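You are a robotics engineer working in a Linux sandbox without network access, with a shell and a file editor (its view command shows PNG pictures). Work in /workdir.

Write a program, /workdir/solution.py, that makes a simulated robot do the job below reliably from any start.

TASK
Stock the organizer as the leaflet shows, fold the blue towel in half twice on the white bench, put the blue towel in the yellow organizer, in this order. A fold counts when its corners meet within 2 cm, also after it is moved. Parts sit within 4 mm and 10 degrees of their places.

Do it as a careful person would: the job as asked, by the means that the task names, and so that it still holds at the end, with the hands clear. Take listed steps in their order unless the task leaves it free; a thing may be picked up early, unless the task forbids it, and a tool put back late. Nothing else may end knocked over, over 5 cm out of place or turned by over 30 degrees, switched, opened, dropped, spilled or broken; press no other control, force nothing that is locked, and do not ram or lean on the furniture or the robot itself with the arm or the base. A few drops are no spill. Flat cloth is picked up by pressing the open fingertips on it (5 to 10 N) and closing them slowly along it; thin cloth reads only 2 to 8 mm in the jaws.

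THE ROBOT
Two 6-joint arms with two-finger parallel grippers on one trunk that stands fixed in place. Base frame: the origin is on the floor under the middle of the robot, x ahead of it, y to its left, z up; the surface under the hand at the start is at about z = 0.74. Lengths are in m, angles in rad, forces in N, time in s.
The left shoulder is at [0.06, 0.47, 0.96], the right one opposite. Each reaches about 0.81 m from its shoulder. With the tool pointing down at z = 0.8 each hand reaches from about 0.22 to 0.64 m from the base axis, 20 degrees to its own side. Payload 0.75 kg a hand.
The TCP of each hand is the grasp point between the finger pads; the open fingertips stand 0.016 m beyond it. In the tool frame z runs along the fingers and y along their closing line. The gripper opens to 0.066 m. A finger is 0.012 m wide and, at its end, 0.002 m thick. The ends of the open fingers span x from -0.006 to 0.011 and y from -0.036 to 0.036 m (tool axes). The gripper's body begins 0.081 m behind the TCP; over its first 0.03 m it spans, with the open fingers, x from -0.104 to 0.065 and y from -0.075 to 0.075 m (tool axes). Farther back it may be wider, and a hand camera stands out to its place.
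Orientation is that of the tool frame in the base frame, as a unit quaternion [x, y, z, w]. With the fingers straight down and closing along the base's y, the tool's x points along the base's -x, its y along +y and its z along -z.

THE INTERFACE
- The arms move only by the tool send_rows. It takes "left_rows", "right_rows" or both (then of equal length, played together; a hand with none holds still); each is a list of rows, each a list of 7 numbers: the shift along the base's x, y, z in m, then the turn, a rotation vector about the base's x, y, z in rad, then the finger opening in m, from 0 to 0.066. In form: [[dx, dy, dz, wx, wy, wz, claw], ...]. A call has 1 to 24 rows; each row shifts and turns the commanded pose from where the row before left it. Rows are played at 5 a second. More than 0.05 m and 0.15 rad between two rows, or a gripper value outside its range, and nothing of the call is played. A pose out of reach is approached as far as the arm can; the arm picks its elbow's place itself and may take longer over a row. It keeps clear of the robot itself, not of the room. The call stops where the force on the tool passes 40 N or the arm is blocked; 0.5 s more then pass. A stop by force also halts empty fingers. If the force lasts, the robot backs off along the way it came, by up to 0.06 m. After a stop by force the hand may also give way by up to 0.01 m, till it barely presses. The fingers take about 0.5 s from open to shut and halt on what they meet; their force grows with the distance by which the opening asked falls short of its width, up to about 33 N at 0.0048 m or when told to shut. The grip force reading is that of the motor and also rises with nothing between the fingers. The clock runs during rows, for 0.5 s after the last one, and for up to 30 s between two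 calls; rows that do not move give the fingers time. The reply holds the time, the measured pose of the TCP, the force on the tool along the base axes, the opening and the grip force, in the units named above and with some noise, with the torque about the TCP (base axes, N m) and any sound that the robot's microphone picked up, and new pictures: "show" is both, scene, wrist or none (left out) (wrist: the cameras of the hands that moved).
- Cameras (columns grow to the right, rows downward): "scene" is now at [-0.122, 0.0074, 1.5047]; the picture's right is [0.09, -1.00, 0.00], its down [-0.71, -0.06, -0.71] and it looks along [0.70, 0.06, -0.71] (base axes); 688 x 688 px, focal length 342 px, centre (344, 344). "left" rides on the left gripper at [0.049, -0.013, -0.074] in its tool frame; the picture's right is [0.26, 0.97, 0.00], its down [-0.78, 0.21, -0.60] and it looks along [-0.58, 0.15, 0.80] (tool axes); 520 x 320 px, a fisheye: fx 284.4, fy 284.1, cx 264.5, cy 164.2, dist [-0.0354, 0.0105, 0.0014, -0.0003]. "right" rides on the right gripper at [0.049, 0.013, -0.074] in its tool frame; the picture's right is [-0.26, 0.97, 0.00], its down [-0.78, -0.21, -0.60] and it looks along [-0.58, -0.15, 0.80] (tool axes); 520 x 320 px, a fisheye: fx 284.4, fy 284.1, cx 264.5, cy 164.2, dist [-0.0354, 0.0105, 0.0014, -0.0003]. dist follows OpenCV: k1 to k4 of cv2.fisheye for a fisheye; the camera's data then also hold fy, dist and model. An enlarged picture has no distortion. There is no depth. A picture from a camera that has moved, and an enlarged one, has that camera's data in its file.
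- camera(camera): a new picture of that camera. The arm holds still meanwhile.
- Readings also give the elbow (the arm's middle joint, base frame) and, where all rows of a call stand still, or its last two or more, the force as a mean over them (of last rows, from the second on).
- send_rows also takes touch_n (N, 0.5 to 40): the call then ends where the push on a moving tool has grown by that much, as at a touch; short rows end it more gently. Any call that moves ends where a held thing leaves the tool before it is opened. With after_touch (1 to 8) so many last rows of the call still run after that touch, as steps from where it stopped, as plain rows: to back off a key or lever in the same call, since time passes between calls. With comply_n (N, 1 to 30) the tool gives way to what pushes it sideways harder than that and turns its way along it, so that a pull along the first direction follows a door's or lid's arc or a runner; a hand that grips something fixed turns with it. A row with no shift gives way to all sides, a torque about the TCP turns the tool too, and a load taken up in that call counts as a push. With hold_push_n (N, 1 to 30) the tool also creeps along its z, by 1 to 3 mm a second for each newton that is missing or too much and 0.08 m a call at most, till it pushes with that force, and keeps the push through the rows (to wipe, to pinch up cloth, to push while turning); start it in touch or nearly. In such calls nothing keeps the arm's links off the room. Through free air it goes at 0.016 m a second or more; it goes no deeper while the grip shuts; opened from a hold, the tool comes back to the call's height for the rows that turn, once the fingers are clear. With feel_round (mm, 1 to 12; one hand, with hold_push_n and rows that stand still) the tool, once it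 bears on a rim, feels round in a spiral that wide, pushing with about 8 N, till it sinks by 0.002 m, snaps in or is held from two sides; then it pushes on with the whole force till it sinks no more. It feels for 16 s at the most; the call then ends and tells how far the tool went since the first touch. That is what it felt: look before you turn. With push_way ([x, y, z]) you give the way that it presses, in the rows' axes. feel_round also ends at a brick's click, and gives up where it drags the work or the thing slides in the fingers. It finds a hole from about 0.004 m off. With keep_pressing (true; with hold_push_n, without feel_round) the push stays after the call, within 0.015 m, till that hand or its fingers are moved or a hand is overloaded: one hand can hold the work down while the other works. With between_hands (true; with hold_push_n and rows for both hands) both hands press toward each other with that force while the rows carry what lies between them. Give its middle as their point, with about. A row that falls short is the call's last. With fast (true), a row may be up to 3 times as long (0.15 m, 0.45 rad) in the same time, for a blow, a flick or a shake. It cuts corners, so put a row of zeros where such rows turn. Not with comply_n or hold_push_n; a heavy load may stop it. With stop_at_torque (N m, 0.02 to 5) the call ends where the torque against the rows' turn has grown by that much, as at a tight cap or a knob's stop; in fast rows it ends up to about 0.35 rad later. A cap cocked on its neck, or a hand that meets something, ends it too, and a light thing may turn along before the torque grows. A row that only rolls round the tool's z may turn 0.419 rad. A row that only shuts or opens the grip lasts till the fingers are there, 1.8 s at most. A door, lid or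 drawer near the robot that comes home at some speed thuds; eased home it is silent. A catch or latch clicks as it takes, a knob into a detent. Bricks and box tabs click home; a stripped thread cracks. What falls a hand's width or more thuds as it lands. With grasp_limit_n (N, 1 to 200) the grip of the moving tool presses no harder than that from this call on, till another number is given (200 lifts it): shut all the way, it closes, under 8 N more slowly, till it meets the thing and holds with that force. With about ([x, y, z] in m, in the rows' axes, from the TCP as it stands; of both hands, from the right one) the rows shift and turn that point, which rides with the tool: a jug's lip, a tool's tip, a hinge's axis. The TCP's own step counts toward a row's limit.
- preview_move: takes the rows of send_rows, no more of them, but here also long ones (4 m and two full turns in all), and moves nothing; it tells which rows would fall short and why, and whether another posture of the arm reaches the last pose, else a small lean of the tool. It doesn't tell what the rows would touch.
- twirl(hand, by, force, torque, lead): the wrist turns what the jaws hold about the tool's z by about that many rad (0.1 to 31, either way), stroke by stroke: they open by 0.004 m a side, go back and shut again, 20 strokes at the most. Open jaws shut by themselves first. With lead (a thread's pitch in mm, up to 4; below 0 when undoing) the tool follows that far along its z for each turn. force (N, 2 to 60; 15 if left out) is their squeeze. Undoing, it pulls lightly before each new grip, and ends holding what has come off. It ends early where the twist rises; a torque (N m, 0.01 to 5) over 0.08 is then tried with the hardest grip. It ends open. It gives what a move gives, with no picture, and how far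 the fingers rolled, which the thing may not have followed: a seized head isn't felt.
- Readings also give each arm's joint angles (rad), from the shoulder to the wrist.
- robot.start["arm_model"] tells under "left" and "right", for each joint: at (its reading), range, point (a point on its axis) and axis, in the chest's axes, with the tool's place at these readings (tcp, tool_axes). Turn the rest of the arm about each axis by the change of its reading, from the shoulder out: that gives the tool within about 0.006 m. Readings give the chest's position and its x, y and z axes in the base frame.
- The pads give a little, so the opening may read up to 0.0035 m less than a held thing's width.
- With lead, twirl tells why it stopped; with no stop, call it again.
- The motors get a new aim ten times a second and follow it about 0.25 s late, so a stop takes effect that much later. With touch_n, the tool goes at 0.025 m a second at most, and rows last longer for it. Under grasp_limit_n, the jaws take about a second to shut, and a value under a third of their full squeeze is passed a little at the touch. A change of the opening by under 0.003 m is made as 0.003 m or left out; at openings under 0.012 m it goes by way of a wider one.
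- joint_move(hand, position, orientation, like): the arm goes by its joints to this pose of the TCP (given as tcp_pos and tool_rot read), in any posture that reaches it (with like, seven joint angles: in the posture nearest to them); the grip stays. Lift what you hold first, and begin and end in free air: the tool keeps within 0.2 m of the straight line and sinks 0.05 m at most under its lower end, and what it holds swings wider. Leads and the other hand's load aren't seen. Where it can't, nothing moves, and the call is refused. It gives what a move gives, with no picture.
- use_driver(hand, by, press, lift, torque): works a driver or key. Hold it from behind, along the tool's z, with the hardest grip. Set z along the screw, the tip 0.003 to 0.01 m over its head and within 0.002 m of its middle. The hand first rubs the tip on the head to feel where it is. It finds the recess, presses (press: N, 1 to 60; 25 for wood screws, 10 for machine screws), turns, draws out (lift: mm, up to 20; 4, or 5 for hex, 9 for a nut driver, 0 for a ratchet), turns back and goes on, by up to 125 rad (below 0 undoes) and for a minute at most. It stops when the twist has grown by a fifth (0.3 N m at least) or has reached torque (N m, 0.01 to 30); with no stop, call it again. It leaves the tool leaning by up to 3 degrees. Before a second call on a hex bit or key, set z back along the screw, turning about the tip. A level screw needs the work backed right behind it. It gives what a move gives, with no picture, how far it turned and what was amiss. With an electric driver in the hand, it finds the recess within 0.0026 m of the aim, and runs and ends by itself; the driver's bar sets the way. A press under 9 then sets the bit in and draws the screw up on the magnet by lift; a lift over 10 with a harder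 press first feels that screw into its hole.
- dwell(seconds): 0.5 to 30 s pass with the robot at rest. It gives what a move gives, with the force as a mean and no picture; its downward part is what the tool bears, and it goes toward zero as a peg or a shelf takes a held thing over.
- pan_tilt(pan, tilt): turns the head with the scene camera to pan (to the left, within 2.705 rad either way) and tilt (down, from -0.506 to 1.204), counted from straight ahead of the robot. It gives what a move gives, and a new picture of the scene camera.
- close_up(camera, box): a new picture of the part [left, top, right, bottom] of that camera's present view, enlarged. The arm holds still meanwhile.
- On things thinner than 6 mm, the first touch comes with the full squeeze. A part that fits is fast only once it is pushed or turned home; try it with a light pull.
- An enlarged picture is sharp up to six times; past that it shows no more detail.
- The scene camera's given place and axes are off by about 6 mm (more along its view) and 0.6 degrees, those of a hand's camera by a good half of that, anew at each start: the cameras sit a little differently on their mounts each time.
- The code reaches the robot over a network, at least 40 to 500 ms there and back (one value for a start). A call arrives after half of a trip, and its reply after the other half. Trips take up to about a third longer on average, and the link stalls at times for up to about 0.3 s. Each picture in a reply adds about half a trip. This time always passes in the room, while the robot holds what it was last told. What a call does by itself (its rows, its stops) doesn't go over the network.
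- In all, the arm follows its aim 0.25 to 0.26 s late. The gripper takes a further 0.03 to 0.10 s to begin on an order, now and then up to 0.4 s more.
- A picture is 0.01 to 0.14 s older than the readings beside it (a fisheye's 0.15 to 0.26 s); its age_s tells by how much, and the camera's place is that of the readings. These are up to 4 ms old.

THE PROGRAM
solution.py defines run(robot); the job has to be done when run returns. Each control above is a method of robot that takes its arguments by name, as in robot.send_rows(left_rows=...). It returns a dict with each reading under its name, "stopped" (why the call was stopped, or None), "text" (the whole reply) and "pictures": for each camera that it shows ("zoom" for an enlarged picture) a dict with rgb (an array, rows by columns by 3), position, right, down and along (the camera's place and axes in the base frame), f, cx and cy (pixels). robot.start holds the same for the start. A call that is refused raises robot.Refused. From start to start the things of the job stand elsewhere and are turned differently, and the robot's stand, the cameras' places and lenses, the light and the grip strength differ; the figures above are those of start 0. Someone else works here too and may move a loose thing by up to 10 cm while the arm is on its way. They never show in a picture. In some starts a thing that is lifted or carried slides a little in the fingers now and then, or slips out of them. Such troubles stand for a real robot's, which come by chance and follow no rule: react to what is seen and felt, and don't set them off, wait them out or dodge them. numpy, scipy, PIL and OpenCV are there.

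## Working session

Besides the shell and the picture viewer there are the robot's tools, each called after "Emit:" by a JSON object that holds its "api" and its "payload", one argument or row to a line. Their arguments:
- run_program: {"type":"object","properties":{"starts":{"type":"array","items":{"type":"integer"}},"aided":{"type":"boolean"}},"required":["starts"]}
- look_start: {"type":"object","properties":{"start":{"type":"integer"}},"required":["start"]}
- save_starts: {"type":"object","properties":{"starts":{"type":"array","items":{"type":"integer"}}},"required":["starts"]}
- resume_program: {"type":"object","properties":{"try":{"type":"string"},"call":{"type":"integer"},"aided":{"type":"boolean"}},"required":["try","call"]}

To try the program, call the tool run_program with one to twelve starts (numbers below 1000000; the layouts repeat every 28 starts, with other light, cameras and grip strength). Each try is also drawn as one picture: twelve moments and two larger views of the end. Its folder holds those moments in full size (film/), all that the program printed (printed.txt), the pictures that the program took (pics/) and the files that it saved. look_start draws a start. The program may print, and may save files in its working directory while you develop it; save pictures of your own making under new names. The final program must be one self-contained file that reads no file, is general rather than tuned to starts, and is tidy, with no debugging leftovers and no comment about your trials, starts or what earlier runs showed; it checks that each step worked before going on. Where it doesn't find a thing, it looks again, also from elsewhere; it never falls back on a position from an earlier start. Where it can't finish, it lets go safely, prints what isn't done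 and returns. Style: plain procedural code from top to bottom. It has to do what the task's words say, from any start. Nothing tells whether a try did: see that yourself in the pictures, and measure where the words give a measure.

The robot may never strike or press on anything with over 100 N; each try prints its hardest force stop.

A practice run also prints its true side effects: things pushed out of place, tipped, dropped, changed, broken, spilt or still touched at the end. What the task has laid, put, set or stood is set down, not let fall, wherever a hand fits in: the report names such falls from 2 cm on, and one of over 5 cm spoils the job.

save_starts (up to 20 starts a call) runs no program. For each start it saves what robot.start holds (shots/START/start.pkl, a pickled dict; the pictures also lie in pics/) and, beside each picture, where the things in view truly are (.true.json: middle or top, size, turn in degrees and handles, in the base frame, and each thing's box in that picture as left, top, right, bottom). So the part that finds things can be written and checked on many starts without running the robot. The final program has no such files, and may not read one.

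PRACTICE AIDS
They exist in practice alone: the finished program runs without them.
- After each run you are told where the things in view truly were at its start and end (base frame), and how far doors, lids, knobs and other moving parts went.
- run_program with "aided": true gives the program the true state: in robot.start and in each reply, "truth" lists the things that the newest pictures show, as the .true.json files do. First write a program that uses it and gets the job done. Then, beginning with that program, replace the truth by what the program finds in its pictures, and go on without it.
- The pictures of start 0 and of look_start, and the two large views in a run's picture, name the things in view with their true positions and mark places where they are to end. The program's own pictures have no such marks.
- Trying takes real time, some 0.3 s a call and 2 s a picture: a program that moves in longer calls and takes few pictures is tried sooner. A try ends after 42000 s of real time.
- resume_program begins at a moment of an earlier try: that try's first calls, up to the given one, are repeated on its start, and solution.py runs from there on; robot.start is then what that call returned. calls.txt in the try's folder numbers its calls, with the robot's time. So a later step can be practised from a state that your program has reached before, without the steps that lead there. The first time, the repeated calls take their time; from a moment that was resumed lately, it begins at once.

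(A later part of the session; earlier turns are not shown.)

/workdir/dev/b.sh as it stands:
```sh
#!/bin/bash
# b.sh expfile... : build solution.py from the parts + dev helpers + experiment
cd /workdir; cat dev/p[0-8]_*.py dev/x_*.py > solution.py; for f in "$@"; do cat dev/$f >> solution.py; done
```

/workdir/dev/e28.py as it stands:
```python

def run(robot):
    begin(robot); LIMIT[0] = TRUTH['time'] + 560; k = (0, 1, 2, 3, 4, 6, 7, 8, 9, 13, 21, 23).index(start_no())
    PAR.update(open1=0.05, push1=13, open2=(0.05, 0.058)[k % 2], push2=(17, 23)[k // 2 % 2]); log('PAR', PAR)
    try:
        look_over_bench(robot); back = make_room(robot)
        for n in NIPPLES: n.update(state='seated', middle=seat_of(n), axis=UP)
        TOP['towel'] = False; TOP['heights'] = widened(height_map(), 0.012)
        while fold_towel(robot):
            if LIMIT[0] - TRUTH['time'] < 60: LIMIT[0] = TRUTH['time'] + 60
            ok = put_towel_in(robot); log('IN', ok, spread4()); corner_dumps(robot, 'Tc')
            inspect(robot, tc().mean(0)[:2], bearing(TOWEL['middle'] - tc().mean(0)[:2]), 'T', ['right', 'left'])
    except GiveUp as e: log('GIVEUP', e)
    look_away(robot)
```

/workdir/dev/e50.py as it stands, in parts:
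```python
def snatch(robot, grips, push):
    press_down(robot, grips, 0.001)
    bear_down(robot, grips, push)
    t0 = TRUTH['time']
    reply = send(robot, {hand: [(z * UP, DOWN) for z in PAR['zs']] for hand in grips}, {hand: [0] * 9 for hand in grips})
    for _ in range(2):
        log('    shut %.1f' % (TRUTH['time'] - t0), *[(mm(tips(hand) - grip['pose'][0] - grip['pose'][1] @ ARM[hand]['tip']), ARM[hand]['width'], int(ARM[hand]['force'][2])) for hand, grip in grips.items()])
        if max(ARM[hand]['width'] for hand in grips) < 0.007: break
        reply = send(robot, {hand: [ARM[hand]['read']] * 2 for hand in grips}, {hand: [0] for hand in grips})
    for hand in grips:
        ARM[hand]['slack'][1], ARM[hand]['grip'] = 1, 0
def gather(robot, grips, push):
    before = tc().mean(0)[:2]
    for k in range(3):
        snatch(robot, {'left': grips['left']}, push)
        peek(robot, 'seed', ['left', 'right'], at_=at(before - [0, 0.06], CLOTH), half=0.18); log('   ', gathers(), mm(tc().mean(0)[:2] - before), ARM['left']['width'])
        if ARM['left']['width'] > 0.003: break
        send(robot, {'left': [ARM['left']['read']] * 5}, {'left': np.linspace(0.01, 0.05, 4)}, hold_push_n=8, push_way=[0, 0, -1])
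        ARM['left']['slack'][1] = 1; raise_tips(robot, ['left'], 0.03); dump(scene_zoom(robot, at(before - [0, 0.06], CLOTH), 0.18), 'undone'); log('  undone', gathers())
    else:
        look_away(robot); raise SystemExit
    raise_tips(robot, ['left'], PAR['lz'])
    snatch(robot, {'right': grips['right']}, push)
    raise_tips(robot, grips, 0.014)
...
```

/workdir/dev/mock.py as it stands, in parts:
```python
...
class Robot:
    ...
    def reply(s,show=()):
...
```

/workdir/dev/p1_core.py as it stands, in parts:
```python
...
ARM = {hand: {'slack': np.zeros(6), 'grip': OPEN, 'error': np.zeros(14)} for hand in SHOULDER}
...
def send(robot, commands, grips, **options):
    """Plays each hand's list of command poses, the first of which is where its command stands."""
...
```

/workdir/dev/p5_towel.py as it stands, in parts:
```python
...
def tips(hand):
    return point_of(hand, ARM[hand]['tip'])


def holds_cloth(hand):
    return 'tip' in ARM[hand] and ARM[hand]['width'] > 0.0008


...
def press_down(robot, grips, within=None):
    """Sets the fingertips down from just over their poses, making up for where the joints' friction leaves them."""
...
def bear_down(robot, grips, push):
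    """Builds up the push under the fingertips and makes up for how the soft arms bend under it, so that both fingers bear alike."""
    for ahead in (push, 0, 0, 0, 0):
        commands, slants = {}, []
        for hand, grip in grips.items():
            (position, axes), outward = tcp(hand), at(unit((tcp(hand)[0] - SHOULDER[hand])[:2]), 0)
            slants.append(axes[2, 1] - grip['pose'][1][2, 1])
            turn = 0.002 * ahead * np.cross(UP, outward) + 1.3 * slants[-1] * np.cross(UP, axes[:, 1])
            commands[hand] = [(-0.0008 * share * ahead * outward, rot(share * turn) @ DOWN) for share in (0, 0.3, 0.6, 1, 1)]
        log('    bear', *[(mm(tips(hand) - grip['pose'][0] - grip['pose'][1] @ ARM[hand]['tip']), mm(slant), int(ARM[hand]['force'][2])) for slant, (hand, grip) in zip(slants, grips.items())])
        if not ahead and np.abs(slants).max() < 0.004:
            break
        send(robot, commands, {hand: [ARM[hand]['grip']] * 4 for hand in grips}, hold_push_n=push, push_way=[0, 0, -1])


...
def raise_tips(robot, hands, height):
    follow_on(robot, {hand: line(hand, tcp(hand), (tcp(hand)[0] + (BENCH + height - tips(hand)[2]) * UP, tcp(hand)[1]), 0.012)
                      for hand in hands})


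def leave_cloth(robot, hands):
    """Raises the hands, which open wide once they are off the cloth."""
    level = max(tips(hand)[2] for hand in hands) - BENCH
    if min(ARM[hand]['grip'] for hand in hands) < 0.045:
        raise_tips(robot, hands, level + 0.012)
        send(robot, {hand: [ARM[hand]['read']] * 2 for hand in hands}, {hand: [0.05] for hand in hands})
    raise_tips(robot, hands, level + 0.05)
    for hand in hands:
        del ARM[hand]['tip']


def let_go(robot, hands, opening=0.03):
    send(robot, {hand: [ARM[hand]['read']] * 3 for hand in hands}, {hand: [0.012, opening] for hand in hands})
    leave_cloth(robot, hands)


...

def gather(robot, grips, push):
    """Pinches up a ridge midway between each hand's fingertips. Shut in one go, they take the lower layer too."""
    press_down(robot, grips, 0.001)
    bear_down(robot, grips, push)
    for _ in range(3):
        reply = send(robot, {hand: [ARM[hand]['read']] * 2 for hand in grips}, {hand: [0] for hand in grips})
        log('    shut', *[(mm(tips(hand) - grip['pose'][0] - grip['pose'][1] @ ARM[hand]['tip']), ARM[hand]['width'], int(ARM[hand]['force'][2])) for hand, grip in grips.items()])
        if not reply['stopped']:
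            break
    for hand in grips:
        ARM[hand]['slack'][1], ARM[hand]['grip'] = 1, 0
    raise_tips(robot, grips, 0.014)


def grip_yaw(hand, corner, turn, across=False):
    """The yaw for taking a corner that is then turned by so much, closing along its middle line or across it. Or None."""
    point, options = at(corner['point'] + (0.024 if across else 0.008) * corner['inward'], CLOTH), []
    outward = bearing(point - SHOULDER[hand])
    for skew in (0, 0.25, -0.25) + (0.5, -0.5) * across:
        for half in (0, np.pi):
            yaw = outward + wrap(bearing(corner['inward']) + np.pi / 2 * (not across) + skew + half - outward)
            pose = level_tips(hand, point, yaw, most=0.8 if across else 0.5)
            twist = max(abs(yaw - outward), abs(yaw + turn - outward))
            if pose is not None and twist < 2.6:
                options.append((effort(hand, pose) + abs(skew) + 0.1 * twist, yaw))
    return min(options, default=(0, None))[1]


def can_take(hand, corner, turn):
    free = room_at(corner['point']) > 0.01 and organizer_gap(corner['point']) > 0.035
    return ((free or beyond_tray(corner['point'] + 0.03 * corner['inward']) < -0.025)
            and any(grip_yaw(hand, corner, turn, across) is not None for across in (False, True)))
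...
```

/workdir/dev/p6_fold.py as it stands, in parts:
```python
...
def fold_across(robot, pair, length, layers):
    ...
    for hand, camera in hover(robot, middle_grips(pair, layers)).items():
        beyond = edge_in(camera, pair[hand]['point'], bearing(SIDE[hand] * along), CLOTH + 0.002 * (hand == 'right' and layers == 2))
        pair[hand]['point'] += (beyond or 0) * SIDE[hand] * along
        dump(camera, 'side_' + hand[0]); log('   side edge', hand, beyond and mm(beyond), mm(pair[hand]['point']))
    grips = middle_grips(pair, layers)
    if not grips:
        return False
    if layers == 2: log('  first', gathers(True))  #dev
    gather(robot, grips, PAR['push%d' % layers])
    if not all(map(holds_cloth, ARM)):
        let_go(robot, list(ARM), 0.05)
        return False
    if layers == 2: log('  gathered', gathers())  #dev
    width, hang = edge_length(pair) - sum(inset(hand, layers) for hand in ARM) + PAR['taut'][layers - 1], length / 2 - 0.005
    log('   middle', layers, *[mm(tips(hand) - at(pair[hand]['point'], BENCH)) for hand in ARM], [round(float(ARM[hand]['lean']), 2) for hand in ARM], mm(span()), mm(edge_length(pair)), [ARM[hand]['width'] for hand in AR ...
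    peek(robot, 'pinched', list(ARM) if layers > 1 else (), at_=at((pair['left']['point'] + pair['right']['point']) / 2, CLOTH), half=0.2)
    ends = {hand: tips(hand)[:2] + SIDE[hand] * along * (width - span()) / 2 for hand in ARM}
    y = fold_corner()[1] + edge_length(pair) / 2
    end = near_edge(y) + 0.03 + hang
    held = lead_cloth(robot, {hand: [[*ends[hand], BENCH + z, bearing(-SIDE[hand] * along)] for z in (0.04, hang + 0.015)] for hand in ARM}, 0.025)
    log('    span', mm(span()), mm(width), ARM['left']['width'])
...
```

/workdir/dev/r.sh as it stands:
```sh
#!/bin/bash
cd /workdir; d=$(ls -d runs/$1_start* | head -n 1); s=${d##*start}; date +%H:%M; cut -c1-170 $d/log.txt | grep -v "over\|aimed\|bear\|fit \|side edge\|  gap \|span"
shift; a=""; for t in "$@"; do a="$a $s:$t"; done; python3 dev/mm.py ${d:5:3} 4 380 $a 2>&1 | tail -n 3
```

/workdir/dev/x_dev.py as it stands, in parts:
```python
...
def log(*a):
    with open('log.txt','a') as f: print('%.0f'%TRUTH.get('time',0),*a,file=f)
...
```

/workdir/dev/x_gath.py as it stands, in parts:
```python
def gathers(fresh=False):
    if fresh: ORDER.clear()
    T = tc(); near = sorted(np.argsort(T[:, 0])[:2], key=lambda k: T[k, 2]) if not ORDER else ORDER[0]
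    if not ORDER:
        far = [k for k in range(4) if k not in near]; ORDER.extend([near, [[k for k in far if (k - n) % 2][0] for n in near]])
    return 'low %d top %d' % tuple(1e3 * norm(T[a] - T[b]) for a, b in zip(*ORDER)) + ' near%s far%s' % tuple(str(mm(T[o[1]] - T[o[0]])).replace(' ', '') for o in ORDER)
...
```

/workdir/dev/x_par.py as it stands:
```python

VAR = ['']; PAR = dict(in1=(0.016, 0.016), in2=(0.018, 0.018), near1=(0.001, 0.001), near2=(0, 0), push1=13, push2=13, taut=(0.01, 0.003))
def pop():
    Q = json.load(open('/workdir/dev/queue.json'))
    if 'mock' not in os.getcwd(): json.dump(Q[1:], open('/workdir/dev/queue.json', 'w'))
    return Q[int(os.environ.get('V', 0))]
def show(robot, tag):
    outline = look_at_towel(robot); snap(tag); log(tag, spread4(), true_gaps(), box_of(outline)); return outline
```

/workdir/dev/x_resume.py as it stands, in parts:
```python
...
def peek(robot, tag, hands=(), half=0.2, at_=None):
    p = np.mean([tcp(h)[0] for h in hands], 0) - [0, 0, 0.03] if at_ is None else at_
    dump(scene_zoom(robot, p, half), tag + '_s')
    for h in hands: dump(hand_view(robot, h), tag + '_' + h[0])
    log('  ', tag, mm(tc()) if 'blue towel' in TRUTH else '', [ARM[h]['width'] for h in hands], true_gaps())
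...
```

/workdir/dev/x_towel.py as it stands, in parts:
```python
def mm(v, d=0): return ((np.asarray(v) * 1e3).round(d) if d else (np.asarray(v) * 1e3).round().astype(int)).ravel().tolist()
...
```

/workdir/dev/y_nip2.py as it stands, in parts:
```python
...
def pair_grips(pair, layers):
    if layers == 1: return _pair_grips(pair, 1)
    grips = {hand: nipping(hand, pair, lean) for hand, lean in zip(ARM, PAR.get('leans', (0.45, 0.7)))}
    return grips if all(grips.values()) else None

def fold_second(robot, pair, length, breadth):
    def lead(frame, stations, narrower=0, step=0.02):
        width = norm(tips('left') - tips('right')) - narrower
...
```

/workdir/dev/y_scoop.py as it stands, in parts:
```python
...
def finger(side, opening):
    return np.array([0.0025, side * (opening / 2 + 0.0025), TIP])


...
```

View /workdir/view/a.png

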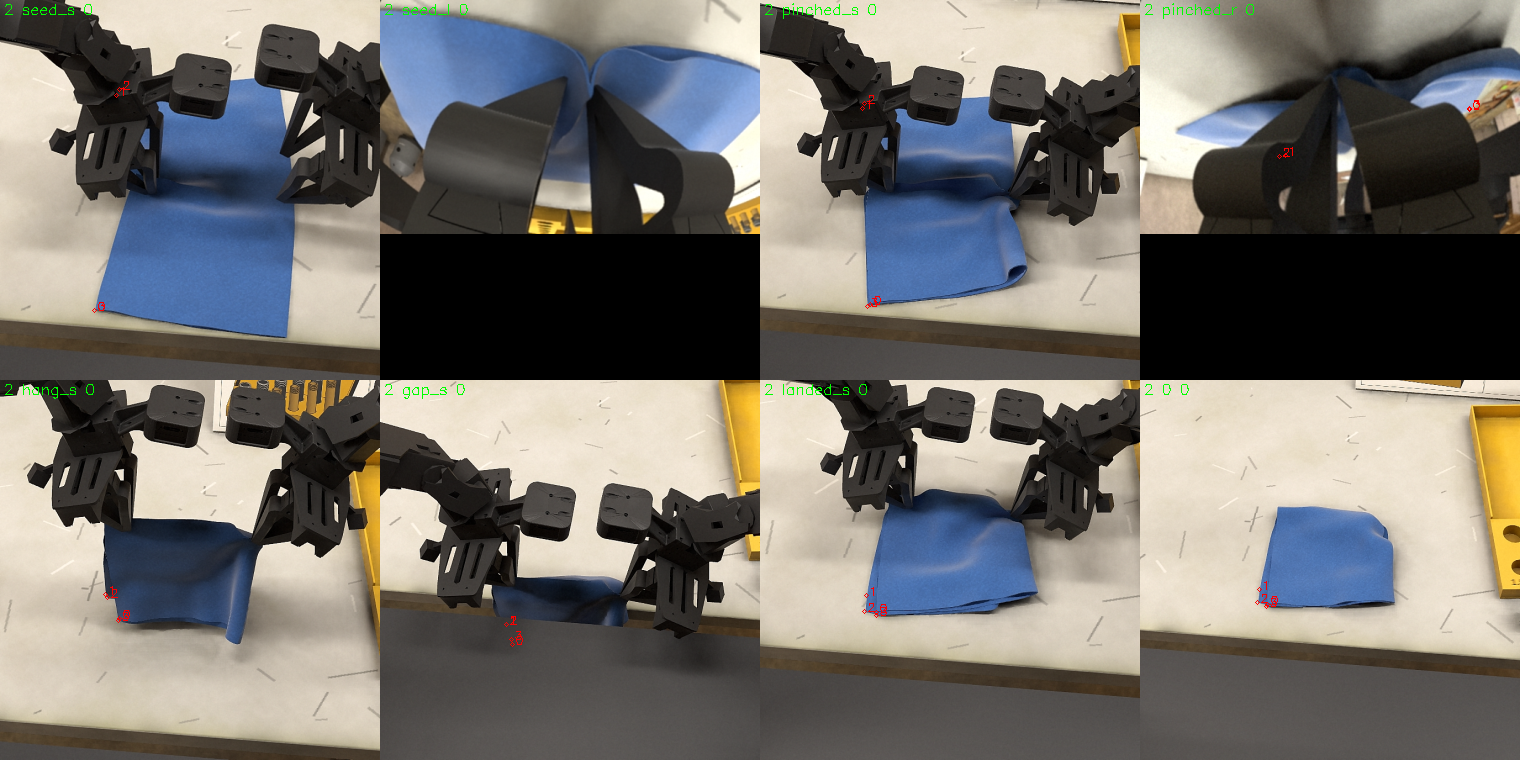

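```bash
cd /workdir/dev; sed -i 's/^    D=pickle.load(open(f,.rb.)); c=D/    if not os.path.exists(f): continue\n&/' mm.py; head -n 3 mm.py | cut -c1-100; grep -q "import.* os" mm.py || sed -i '1s/^/import os\n/' mm.py; echo '["in2=(0.02,0.02),push2=20,zs=(0,0)"]' > queue.json; ./b.sh e50.py
```

```text
# mm.py RUN cols size pattern... : montage of raw dumps, e.g. 0:hang_s 4:half:1
import sys,glob,pickle,cv2,numpy as np
sys.path.insert(0,'/workdir/dev')
```

Emit:
{"api": "resume_program", "payload": {
  "try": "085_start2",
  "call": 94,
  "aided": true
}}

```text
start 2: the program ran to its end; ended at 245 s after 38 calls; force stops 0; side effects: none; picture: runs/106_start2/film.png
truly, at the start (base frame, m): yellow organizer middle [0.496, -0.048, 0.755], turned -92.0 degrees; brass pipe nipple middle [0.428, -0.571, 0.759], turned -101.0 degrees; brass pipe nipple middle [0.574, -0.489, 0.765], turned -70.0 degrees; brass pipe nipple middle [0.501, -0.33, 0.772], turned 42.0 degrees; brass pipe nipple middle [0.412, -0.303, 0.778], turned -93.0 degrees; brass pipe nipple middle [0.498, -0.497, 0.784], turned -75.0 degrees; brass pipe nipple middle [0.469, -0.414, 0.791], turned -71.0 degrees; black pipe nipple middle [0.575, -0.31, 0.759], turned -9.0 degrees; black pipe nipple middle [0.295, -0.163, 0.765], turned -162.0 degrees; black pipe nipple middle [0.402, -0.382, 0.772], turned 151.0 degrees; black pipe nipple middle [0.494, -0.55, 0.778], turned 115.0 degrees; black pipe nipple middle [0.408, -0.444, 0.784], turned 148.0 degrees; black pipe nipple middle [0.682, -0.489, 0.791], turned -122.0 degrees; blue towel middle [0.528, 0.185, 0.757], its own corners [[0.49, 0.174, 0.741], [0.49, 0.097, 0.776], [0.531, 0.08, 0.779], [0.66, 0.287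, 0.741]], 37% lying open; white bench top [0.595, 0.015, 0.74], turned -90.0 degrees; yellow organizer top [0.551, -0.05, 0.744], turned -92.0 degrees
truly, at the end (base frame, m): yellow organizer middle [0.504, -0.237, 0.755], turned -84.0 degrees; brass pipe nipple middle [0.574, -0.489, 0.765], turned -70.0 degrees; brass pipe nipple middle [0.505, -0.376, 0.772], turned 28.0 degrees; brass pipe nipple middle [0.423, -0.384, 0.778], turned -96.0 degrees; brass pipe nipple middle [0.498, -0.497, 0.784], turned -75.0 degrees; brass pipe nipple middle [0.469, -0.414, 0.791], turned -71.0 degrees; black pipe nipple middle [0.583, -0.37, 0.759], turned -18.0 degrees; black pipe nipple middle [0.295, -0.163, 0.765], turned -162.0 degrees; black pipe nipple middle [0.4, -0.39, 0.772], turned 144.0 degrees; black pipe nipple middle [0.494, -0.55, 0.778], turned 115.0 degrees; black pipe nipple middle [0.408, -0.444, 0.784], turned 148.0 degrees; black pipe nipple middle [0.682, -0.489, 0.791], turned -122.0 degrees; blue towel middle [0.358, 0.106, 0.744], its own corners [[0.291, 0.181, 0.745], [0.303, 0.195, 0.741], [0.288, 0.189, 0.741], [0.292, 0.18, 0.743]], 27% lying open; white bench top [0.595, 0.015, 0.74], turned -90.0 degrees; yellow organizer top [0.558, -0.231, 0.744], turned -84.0 degrees
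```

```bash
cd /workdir; dev/r.sh 106 seed_s seed_l pinched_s pinched_r hang_s gap_s landed_s 0; grep "bear" runs/106_start2/log.txt
```

```text
22:59
190 VARIANT in2=(0.02,0.02),push2=20,zs=(0,0)
196   first low 294 top 293 near[-2,1,1] far[-3,4,1]
199     down ([-1, -1, 0], [-6, 6, -9])
210   SLOW 5.7 time: 210.5 | left_tcp_pos: [0.3861, 0.1406, 0.7574] | left_tool_rot: [0.713, 0.688, -0.088, 0.103] | left_wrist_force: [-9.7, 7.5, 30.1] | left_mean force
210     shut 5.7 ([-4, -1, -2], 0.0046, 30)
213    seed [255, 180, 742, 472, 189, 742, 508, 185, 743, 255, 179, 741] [0.0046, 0.0504] 2-1[36,-4,1] 0-3[0,1,1]
213     low 253 top 217 near[0,1,1] far[-36,4,-1] [-11, 17] 0.0046
217     down ([3, 2, 0], [5, -12, -3])
221     shut 2.5 ([1, 2, 0], 0.0029, 15)
222   gathered low 269 top 238 near[-1,1,2] far[-32,12,-4]
222    middle 2 [-10, -16, 2] [-6, 13, 3] [0.26, 0.6] [135] [164] [0.0036, 0.0029]
224    pinched [247, 168, 743, 485, 178, 743, 517, 166, 747, 248, 167, 741] [0.0036, 0.0029] 2-1[32,-12,4] 0-3[-1,1,2]
226    hang [361, 173, 761, 374, 186, 780, 379, 183, 761, 371, 170, 759] [] 1-0[13,13,19] 2-0[18,10,0] 1-2[-5,3,19] 0-3[-10,3,2] 1-3[3,16,21] 2-3[8,13,2]
234    landed [286, 181, 745, 296, 194, 741, 281, 188, 741, 287, 179, 743] [] 0-1[-10,-13,4] 2-1[-15,-6,0] 3-1[-9,-15,2] 0-2[5,-7,4] 3-2[6,-9,2] 0-3[-1,2,2]
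242 TOP 0 F2 0.27 [284, 180, 745, 296, 194, 741, 281, 188, 741, 285, 179, 743]
242 F2 MAX 18 0-1[-12,-14,4] 2-1[-15,-6,0] 3-1[-11,-15,2] 0-2[3,-8,4] 3-2[4,-9,2] 0-3[-1,1,2] (array([0.3591, 0.1035]), 0.17806221544742584, 0.1612473428249359, np.float6
199     bear ([-1, -1, 0], [-6], 6)
200     bear ([-1, -1, -1], [12], 21)
202     bear ([-1, -1, -1], [8], 23)
203     bear ([-1, -1, -2], [5], 28)
205     bear ([-1, -1, -2], [1], 29)
217     bear ([3, 2, 0], [-12], 7)
218     bear ([2, 2, 0], [-4], 14)
```

View /workdir/view/a.png

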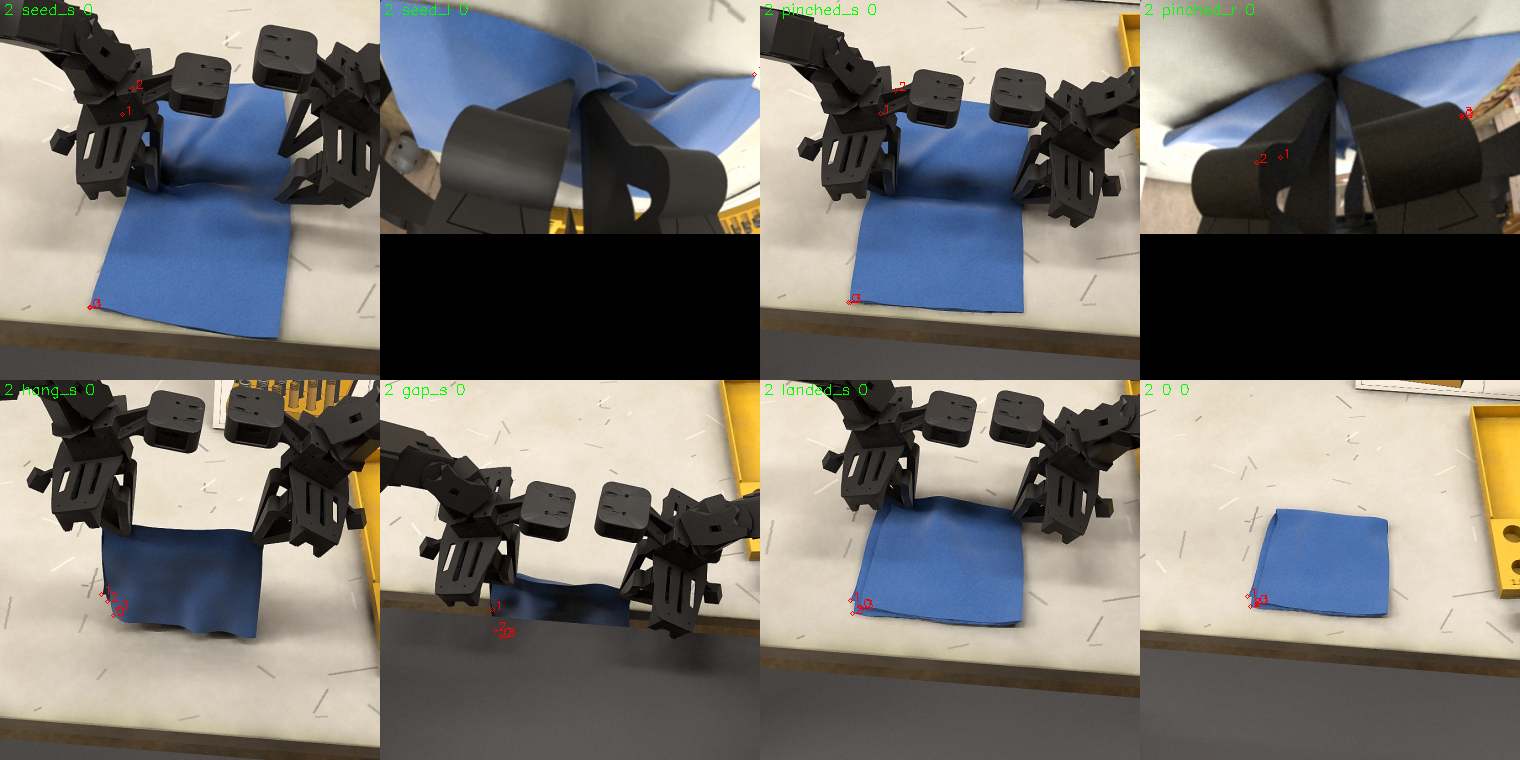

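```bash
cd /workdir/dev; python3 - <<'E'
s=open('e50.py').read()
s=s.replace("""    for _ in range(2):
        log('    shut""","""    if TRUTH['time'] - t0 > 3: open('text.txt', 'a').write(reply['text'] + '\\n')
    for _ in range(2):
        log('    shut""").replace("snatch(robot, {'right': grips['right']}, push)","snatch(robot, {'right': grips['right']}, PAR['pr'])")
open('e50.py','w').write(s)
E
echo '["in2=(0.02,0.02),push2=15,pr=22,zs=(0,0),near2=(0,-0.005)"]' > queue.json; ./b.sh e50.py
```

```text
(no output)
```

Emit:
{"api": "resume_program", "payload": {
  "try": "085_start2",
  "call": 94,
  "aided": true
}}

```text
start 2: the program ran to its end; ended at 251 s after 42 calls; force stops 0; side effects: none; picture: runs/107_start2/film.png
truly, at the start (base frame, m): yellow organizer middle [0.496, -0.048, 0.755], turned -92.0 degrees; brass pipe nipple middle [0.428, -0.571, 0.759], turned -101.0 degrees; brass pipe nipple middle [0.574, -0.489, 0.765], turned -70.0 degrees; brass pipe nipple middle [0.501, -0.33, 0.772], turned 42.0 degrees; brass pipe nipple middle [0.412, -0.303, 0.778], turned -93.0 degrees; brass pipe nipple middle [0.498, -0.497, 0.784], turned -75.0 degrees; brass pipe nipple middle [0.469, -0.414, 0.791], turned -71.0 degrees; black pipe nipple middle [0.575, -0.31, 0.759], turned -9.0 degrees; black pipe nipple middle [0.295, -0.163, 0.765], turned -162.0 degrees; black pipe nipple middle [0.402, -0.382, 0.772], turned 151.0 degrees; black pipe nipple middle [0.494, -0.55, 0.778], turned 115.0 degrees; black pipe nipple middle [0.408, -0.444, 0.784], turned 148.0 degrees; black pipe nipple middle [0.682, -0.489, 0.791], turned -122.0 degrees; blue towel middle [0.528, 0.185, 0.757], its own corners [[0.49, 0.174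, 0.741], [0.49, 0.097, 0.776], [0.531, 0.08, 0.779], [0.66, 0.287, 0.741]], 37% lying open; white bench top [0.595, 0.015, 0.74], turned -90.0 degrees; yellow organizer top [0.551, -0.05, 0.744], turned -92.0 degrees
truly, at the end (base frame, m): yellow organizer middle [0.504, -0.237, 0.755], turned -84.0 degrees; brass pipe nipple middle [0.574, -0.489, 0.765], turned -70.0 degrees; brass pipe nipple middle [0.505, -0.376, 0.772], turned 28.0 degrees; brass pipe nipple middle [0.423, -0.384, 0.778], turned -96.0 degrees; brass pipe nipple middle [0.498, -0.497, 0.784], turned -75.0 degrees; brass pipe nipple middle [0.469, -0.414, 0.791], turned -71.0 degrees; black pipe nipple middle [0.583, -0.37, 0.759], turned -18.0 degrees; black pipe nipple middle [0.295, -0.163, 0.765], turned -162.0 degrees; black pipe nipple middle [0.4, -0.39, 0.772], turned 144.0 degrees; black pipe nipple middle [0.494, -0.55, 0.778], turned 115.0 degrees; black pipe nipple middle [0.408, -0.444, 0.784], turned 148.0 degrees; black pipe nipple middle [0.682, -0.489, 0.791], turned -122.0 degrees; blue towel middle [0.36, 0.099, 0.744], its own corners [[0.29, 0.177, 0.745], [0.304, 0.183, 0.741], [0.294, 0.178, 0.741], [0.29, 0.177, 0.743]], 26% lying open; white bench top [0.595, 0.015, 0.74], turned -90.0 degrees; yellow organizer top [0.558, -0.231, 0.744], turned -84.0 degrees
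```

```bash
cd /workdir; dev/r.sh 107 seed_s seed_l pinched_s pinched_r hang_s gap_s landed_s 0; grep "bear" runs/107_start2/log.txt; cat runs/107_start2/text.txt | cut -c1-300
```

```text
23:03
190 VARIANT in2=(0.02,0.02),push2=15,pr=22,zs=(0,0),near2=(0,-0.005)
196   first low 294 top 293 near[-2,1,1] far[-3,4,1]
200     down ([-1, 1, -1], [3, 6, -4])
208     shut 3.3 ([-1, 0, -2], 0.0036, 21)
210    seed [260, 177, 742, 496, 198, 742, 504, 193, 741, 260, 176, 741] [0.0036, 0.0504] 1-2[-8,5,1] 0-3[0,1,1]
210     low 244 top 236 near[0,1,1] far[-8,5,1] [-4, 20] 0.0036
215     down ([0, 2, 1], [4, -3, 2])
227   SLOW 5.8 time: 226.6 | left_tcp_pos: [0.3853, 0.146, 0.758] | left_tool_rot: [0.717, 0.687, -0.078, 0.092] | left_wrist_force: [3.1, -2.6, 0.1] | left_mean force: [
227     shut 5.8 ([3, 3, 0], 0.0062, 25)
228   gathered low 252 top 248 near[0,1,1] far[-4,2,0]
228    middle 2 [-8, -14, 4] [1, 16, 4] [0.26, 0.6] [135] [164] [0.0035, 0.0036]
230    pinched [253, 162, 742, 500, 186, 742, 504, 183, 742, 253, 161, 741] [0.0035, 0.0036] 2-1[4,-3,0] 0-3[0,1,1]
233    hang [367, 182, 775, 376, 185, 778, 372, 187, 769, 366, 179, 767] [] 1-0[9,3,3] 0-2[-5,-5,6] 1-2[4,-2,9] 0-3[1,3,8] 1-3[10,6,11] 2-3[6,8,2]
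241    landed [288, 179, 744, 300, 183, 741, 290, 179, 741, 286, 178, 742] [] 0-1[-12,-4,3] 2-1[-10,-4,0] 3-1[-14,-5,1] 0-2[-2,0,3] 3-2[-4,-1,1] 0-3[2,1,2]
249 TOP 0 F2 0.26 [283, 176, 745, 297, 182, 741, 287, 177, 741, 283, 176, 743]
249 F2 MAX 15 0-1[-14,-6,4] 2-1[-10,-5,0] 3-1[-14,-6,2] 0-2[-4,-1,4] 3-2[-4,-1,2] 0-3[0,0,2] (array([0.3602, 0.0945]), 0.17042949795722961, 0.1603027731180191, np.float64
200     bear ([-1, 1, -1], [-6], 7)
201     bear ([0, 0, -1], [8], 15)
203     bear ([0, 0, -1], [6], 17)
204     bear ([0, 0, -1], [1], 19)
215     bear ([0, 2, 1], [-3], 9)
216     bear ([0, 1, 0], [-4], 14)
218     bear ([0, 1, 0], [-6], 28)
219     bear ([1, 2, 0], [-5], 28)
221     bear ([1, 2, 0], [-2], 28)
time: 207.7
left_tcp_pos: [0.3885, 0.1416, 0.7577]
left_tool_rot: [0.713, 0.689, -0.08, 0.103]
left_wrist_force: [-4.2, 3.7, 21.2]
left_mean force: [-4.85, 3.92, 20.43]
left_moment: [0.09, -0.1, -0.04]
left_grip_width: 0.0036
left_gripper_force: 31.5
left_joint angles: [0.71, 0.614, 0.0, 1.78, 0.326, 0.579, -1.154]
left_elbow: [0.2281, 0.326, 1.1711]
right_tcp_pos: [0.3886, 0.0221, 0.7858]
right_tool_rot: [0.681, -0.674, -0.193, -0.213]
right_wrist_force: [-2.5, -2.5, 3.0]
right_mean force: [-2.77, -3.29, 3.2]
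right_moment: [-0.1, 0.07, 0.13]
right_grip_width: 0.0504
right_gripper_force: 0.2
right_joint angles: [0.869, 0.798, 0.0, 1.391, 0.665, 0.574, -1.211]
right_elbow: [0.2262, -0.274, 1.127]
left joints allow a turn about the tool's z of: [1.92, -4.189]
chest position: [-0.0001, -0.0, 0.96]
chest axes: [[1.0, 0.0, 0.0003], [0.0, 1.0, 0.0001], [-0.0003, -0.0001, 1.0]]
head pan, tilt: [0.08, 0.85]
stops so far: 1, the hardest at 40 N
time: 226.6
left_tcp_pos: [0.3853, 0.146, 0.758]
left_tool_rot: [0.717, 0.687, -0.078, 0.092]
left_wrist_force: [3.1, -2.6, 0.1]
left_mean force: [2.49, -2.62, -0.16]
left_moment: [-0.14, -0.15, 0.08]
left_grip_width: 0.0035
left_gripper_force: 31.0
left_joint angles: [0.709, 0.609, 0.0, 1.784, 0.309, 0.6, -1.148]
left_elbow: [0.227, 0.3269, 1.1721]
right_tcp_pos: [0.3915, 0.027, 0.7557]
right_tool_rot: [0.676, -0.673, -0.201, -0.223]
right_wrist_force: [-4.8, -7.0, 25.7]
right_mean force: [-6.27, -7.73, 26.0]
right_moment: [0.08, 0.25, -0.17]
right_grip_width: 0.0062
right_gripper_force: 7.5
right_joint angles: [0.866, 0.874, 0.0, 1.372, 0.773, 0.522, -1.319]
right_elbow: [0.2341, -0.266, 1.1071]
right joints allow a turn about the tool's z of: [4.363, -1.745]
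chest position: [-0.0003, -0.0, 0.96]
chest axes: [[1.0, 0.0, 0.0004], [0.0, 1.0, 0.0001], [-0.0004, -0.0001, 1.0]]
head pan, tilt: [0.08, 0.85]
stops so far: 1, the hardest at 40 N
```

View /workdir/view/a.png

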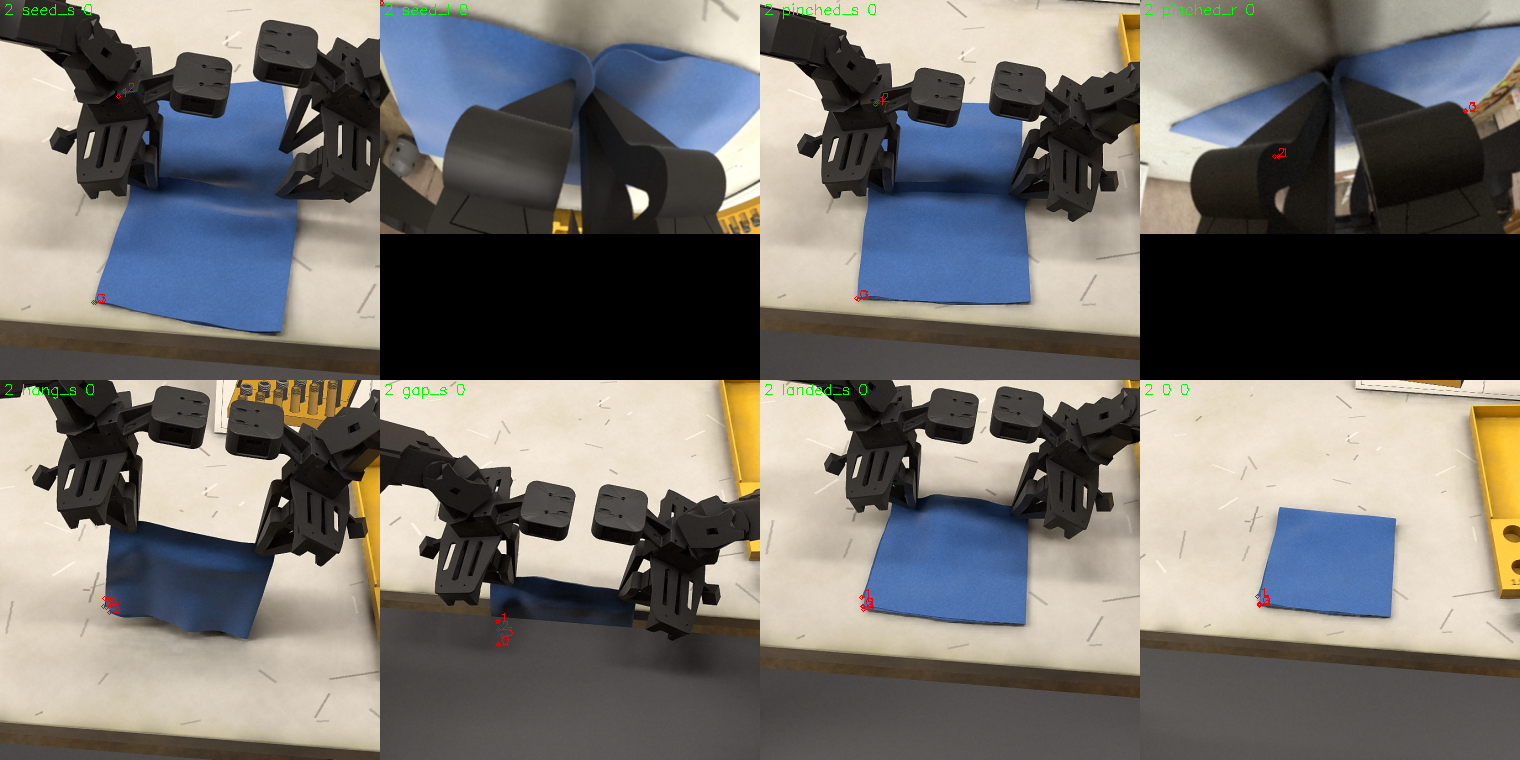

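```bash
cd /workdir/dev; cp p5_towel.py old_p5_107.py; cp p6_fold.py old_p6_107.py; python3 - <<'E'
s=open('p5_towel.py').read()
a=s.index('def gather(robot'); b=s.index('def grip_yaw')
s=s[:a]+'''def gather(robot, grips, push):
    """Pinches up a ridge midway between each hand's fingertips. Shut in one go, they take a lower layer too."""
    press_down(robot, grips, 0.001)
    bear_down(robot, grips, push)
    for _ in range(3):
        t0 = TRUTH['time']  #dev
        reply = send(robot, {hand: [ARM[hand]['read']] * 2 for hand in grips}, {hand: [0] for hand in grips})
        log('    shut %.1f' % (TRUTH['time'] - t0), *[(mm(tips(hand) - grip['pose'][0] - grip['pose'][1] @ ARM[hand]['tip']), ARM[hand]['width'], int(ARM[hand]['force'][2])) for hand, grip in grips.items()])
        if not reply['stopped']:
            break
    for hand in grips:
        ARM[hand]['slack'][1], ARM[hand]['grip'] = 1, 0
    raise_tips(robot, grips, 0.008)


def gather_twofold(robot, grips):
    """Pinches up both layers, first at the open side, where the lower one may stay behind. Tells whether it has them."""
    for _ in range(2):
        gather(robot, {'left': grips['left']}, PAR['push2'])
        peek(robot, 'seed', ['left', 'right'], at_=tips('left') - [0, 0.06, 0], half=0.2); log('   ', gathers(), ARM['left']['width'])
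        if ARM['left']['width'] > 0.0029:
            gather(robot, {'right': grips['right']}, PAR['pr'])
            return holds_cloth('right')
        send(robot, {'left': [ARM['left']['read']] * 8}, {'left': [0, 0, 0, 0.01, 0.023, 0.037, 0.05]}, hold_push_n=8, push_way=[0, 0, -1])
        ARM['left']['slack'][1] = 1
        raise_tips(robot, ['left'], 0.03)
        peek(robot, 'undone', at_=tips('left') - [0, 0.06, 0], half=0.2); log('  undone', gathers())
    return False


'''+s[b:]
s=s.replace('''    for ahead in (push, 0, 0, 0, 0):
        commands, slants = {}, []''','''    for turns, ahead in enumerate((push, 0, 0, 0, 0)):
        commands, slants = {}, []''').replace("if not ahead and np.abs(slants).max() < 0.004:","if turns > 1 and np.abs(slants).max() < 0.004:")
s=s.replace('''    for hand in hands:
        del ARM[hand]['tip']
''','''    for hand in hands:
        del ARM[hand]['tip']
''')
open('p5_towel.py','w').write(s)
s=open('p6_fold.py').read()
s=s.replace('''    gather(robot, grips, PAR['push%d' % layers])
    if not all(map(holds_cloth, ARM)):
        let_go(robot, list(ARM), 0.05)
        return False
''','''    if layers == 1:
        gather(robot, grips, PAR['push1'])
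    if (layers == 2 and not gather_twofold(robot, grips)) or not all(map(holds_cloth, ARM)):
        let_go(robot, [hand for hand in ARM if 'tip' in ARM[hand]], 0.05)
        return False
''')
open('p6_fold.py','w').write(s)
s=open('e28.py').read()
s=s.replace("PAR.update(open1=0.05, push1=13, open2=(0.05, 0.058)[k % 2], push2=(17, 23)[k // 2 % 2]); log('PAR', PAR)","log('PAR', PAR)")
open('e28.py','w').write(s)
E
sed -i "s/in2=(0.018, 0.018), near1=(0.001, 0.001), near2=(0, 0), push1=13, push2=13/in2=(0.02, 0.02), near1=(0.001, 0.001), near2=(0.001, -0.004), push1=12, push2=15, pr=19/" x_par.py; head -n 2 x_par.py; ./b.sh t27.py; E=0.245 S=0 timeout 500 python3 mock.py 0 2>&1 | tail -n 12 | cut -c1-200
```

```text
VAR = ['']; PAR = dict(in1=(0.016, 0.016), in2=(0.02, 0.02), near1=(0.001, 0.001), near2=(0.001, -0.004), push1=12, push2=15, pr=19, taut=(0.01, 0.003))
mock ok: calls 1140 sim s 1996 pics 127
```

```bash
cd /workdir/dev; ./b.sh e28.py; grep -n "def gather_twofold\|^def run" ../solution.py; python3 -c "import ast;ast.parse(open('/workdir/solution.py').read())"; ls ../runs | tail -n 2
```

```text
1802:def gather_twofold(robot, grips):
2685:def run(robot):
106_start2
107_start2
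```

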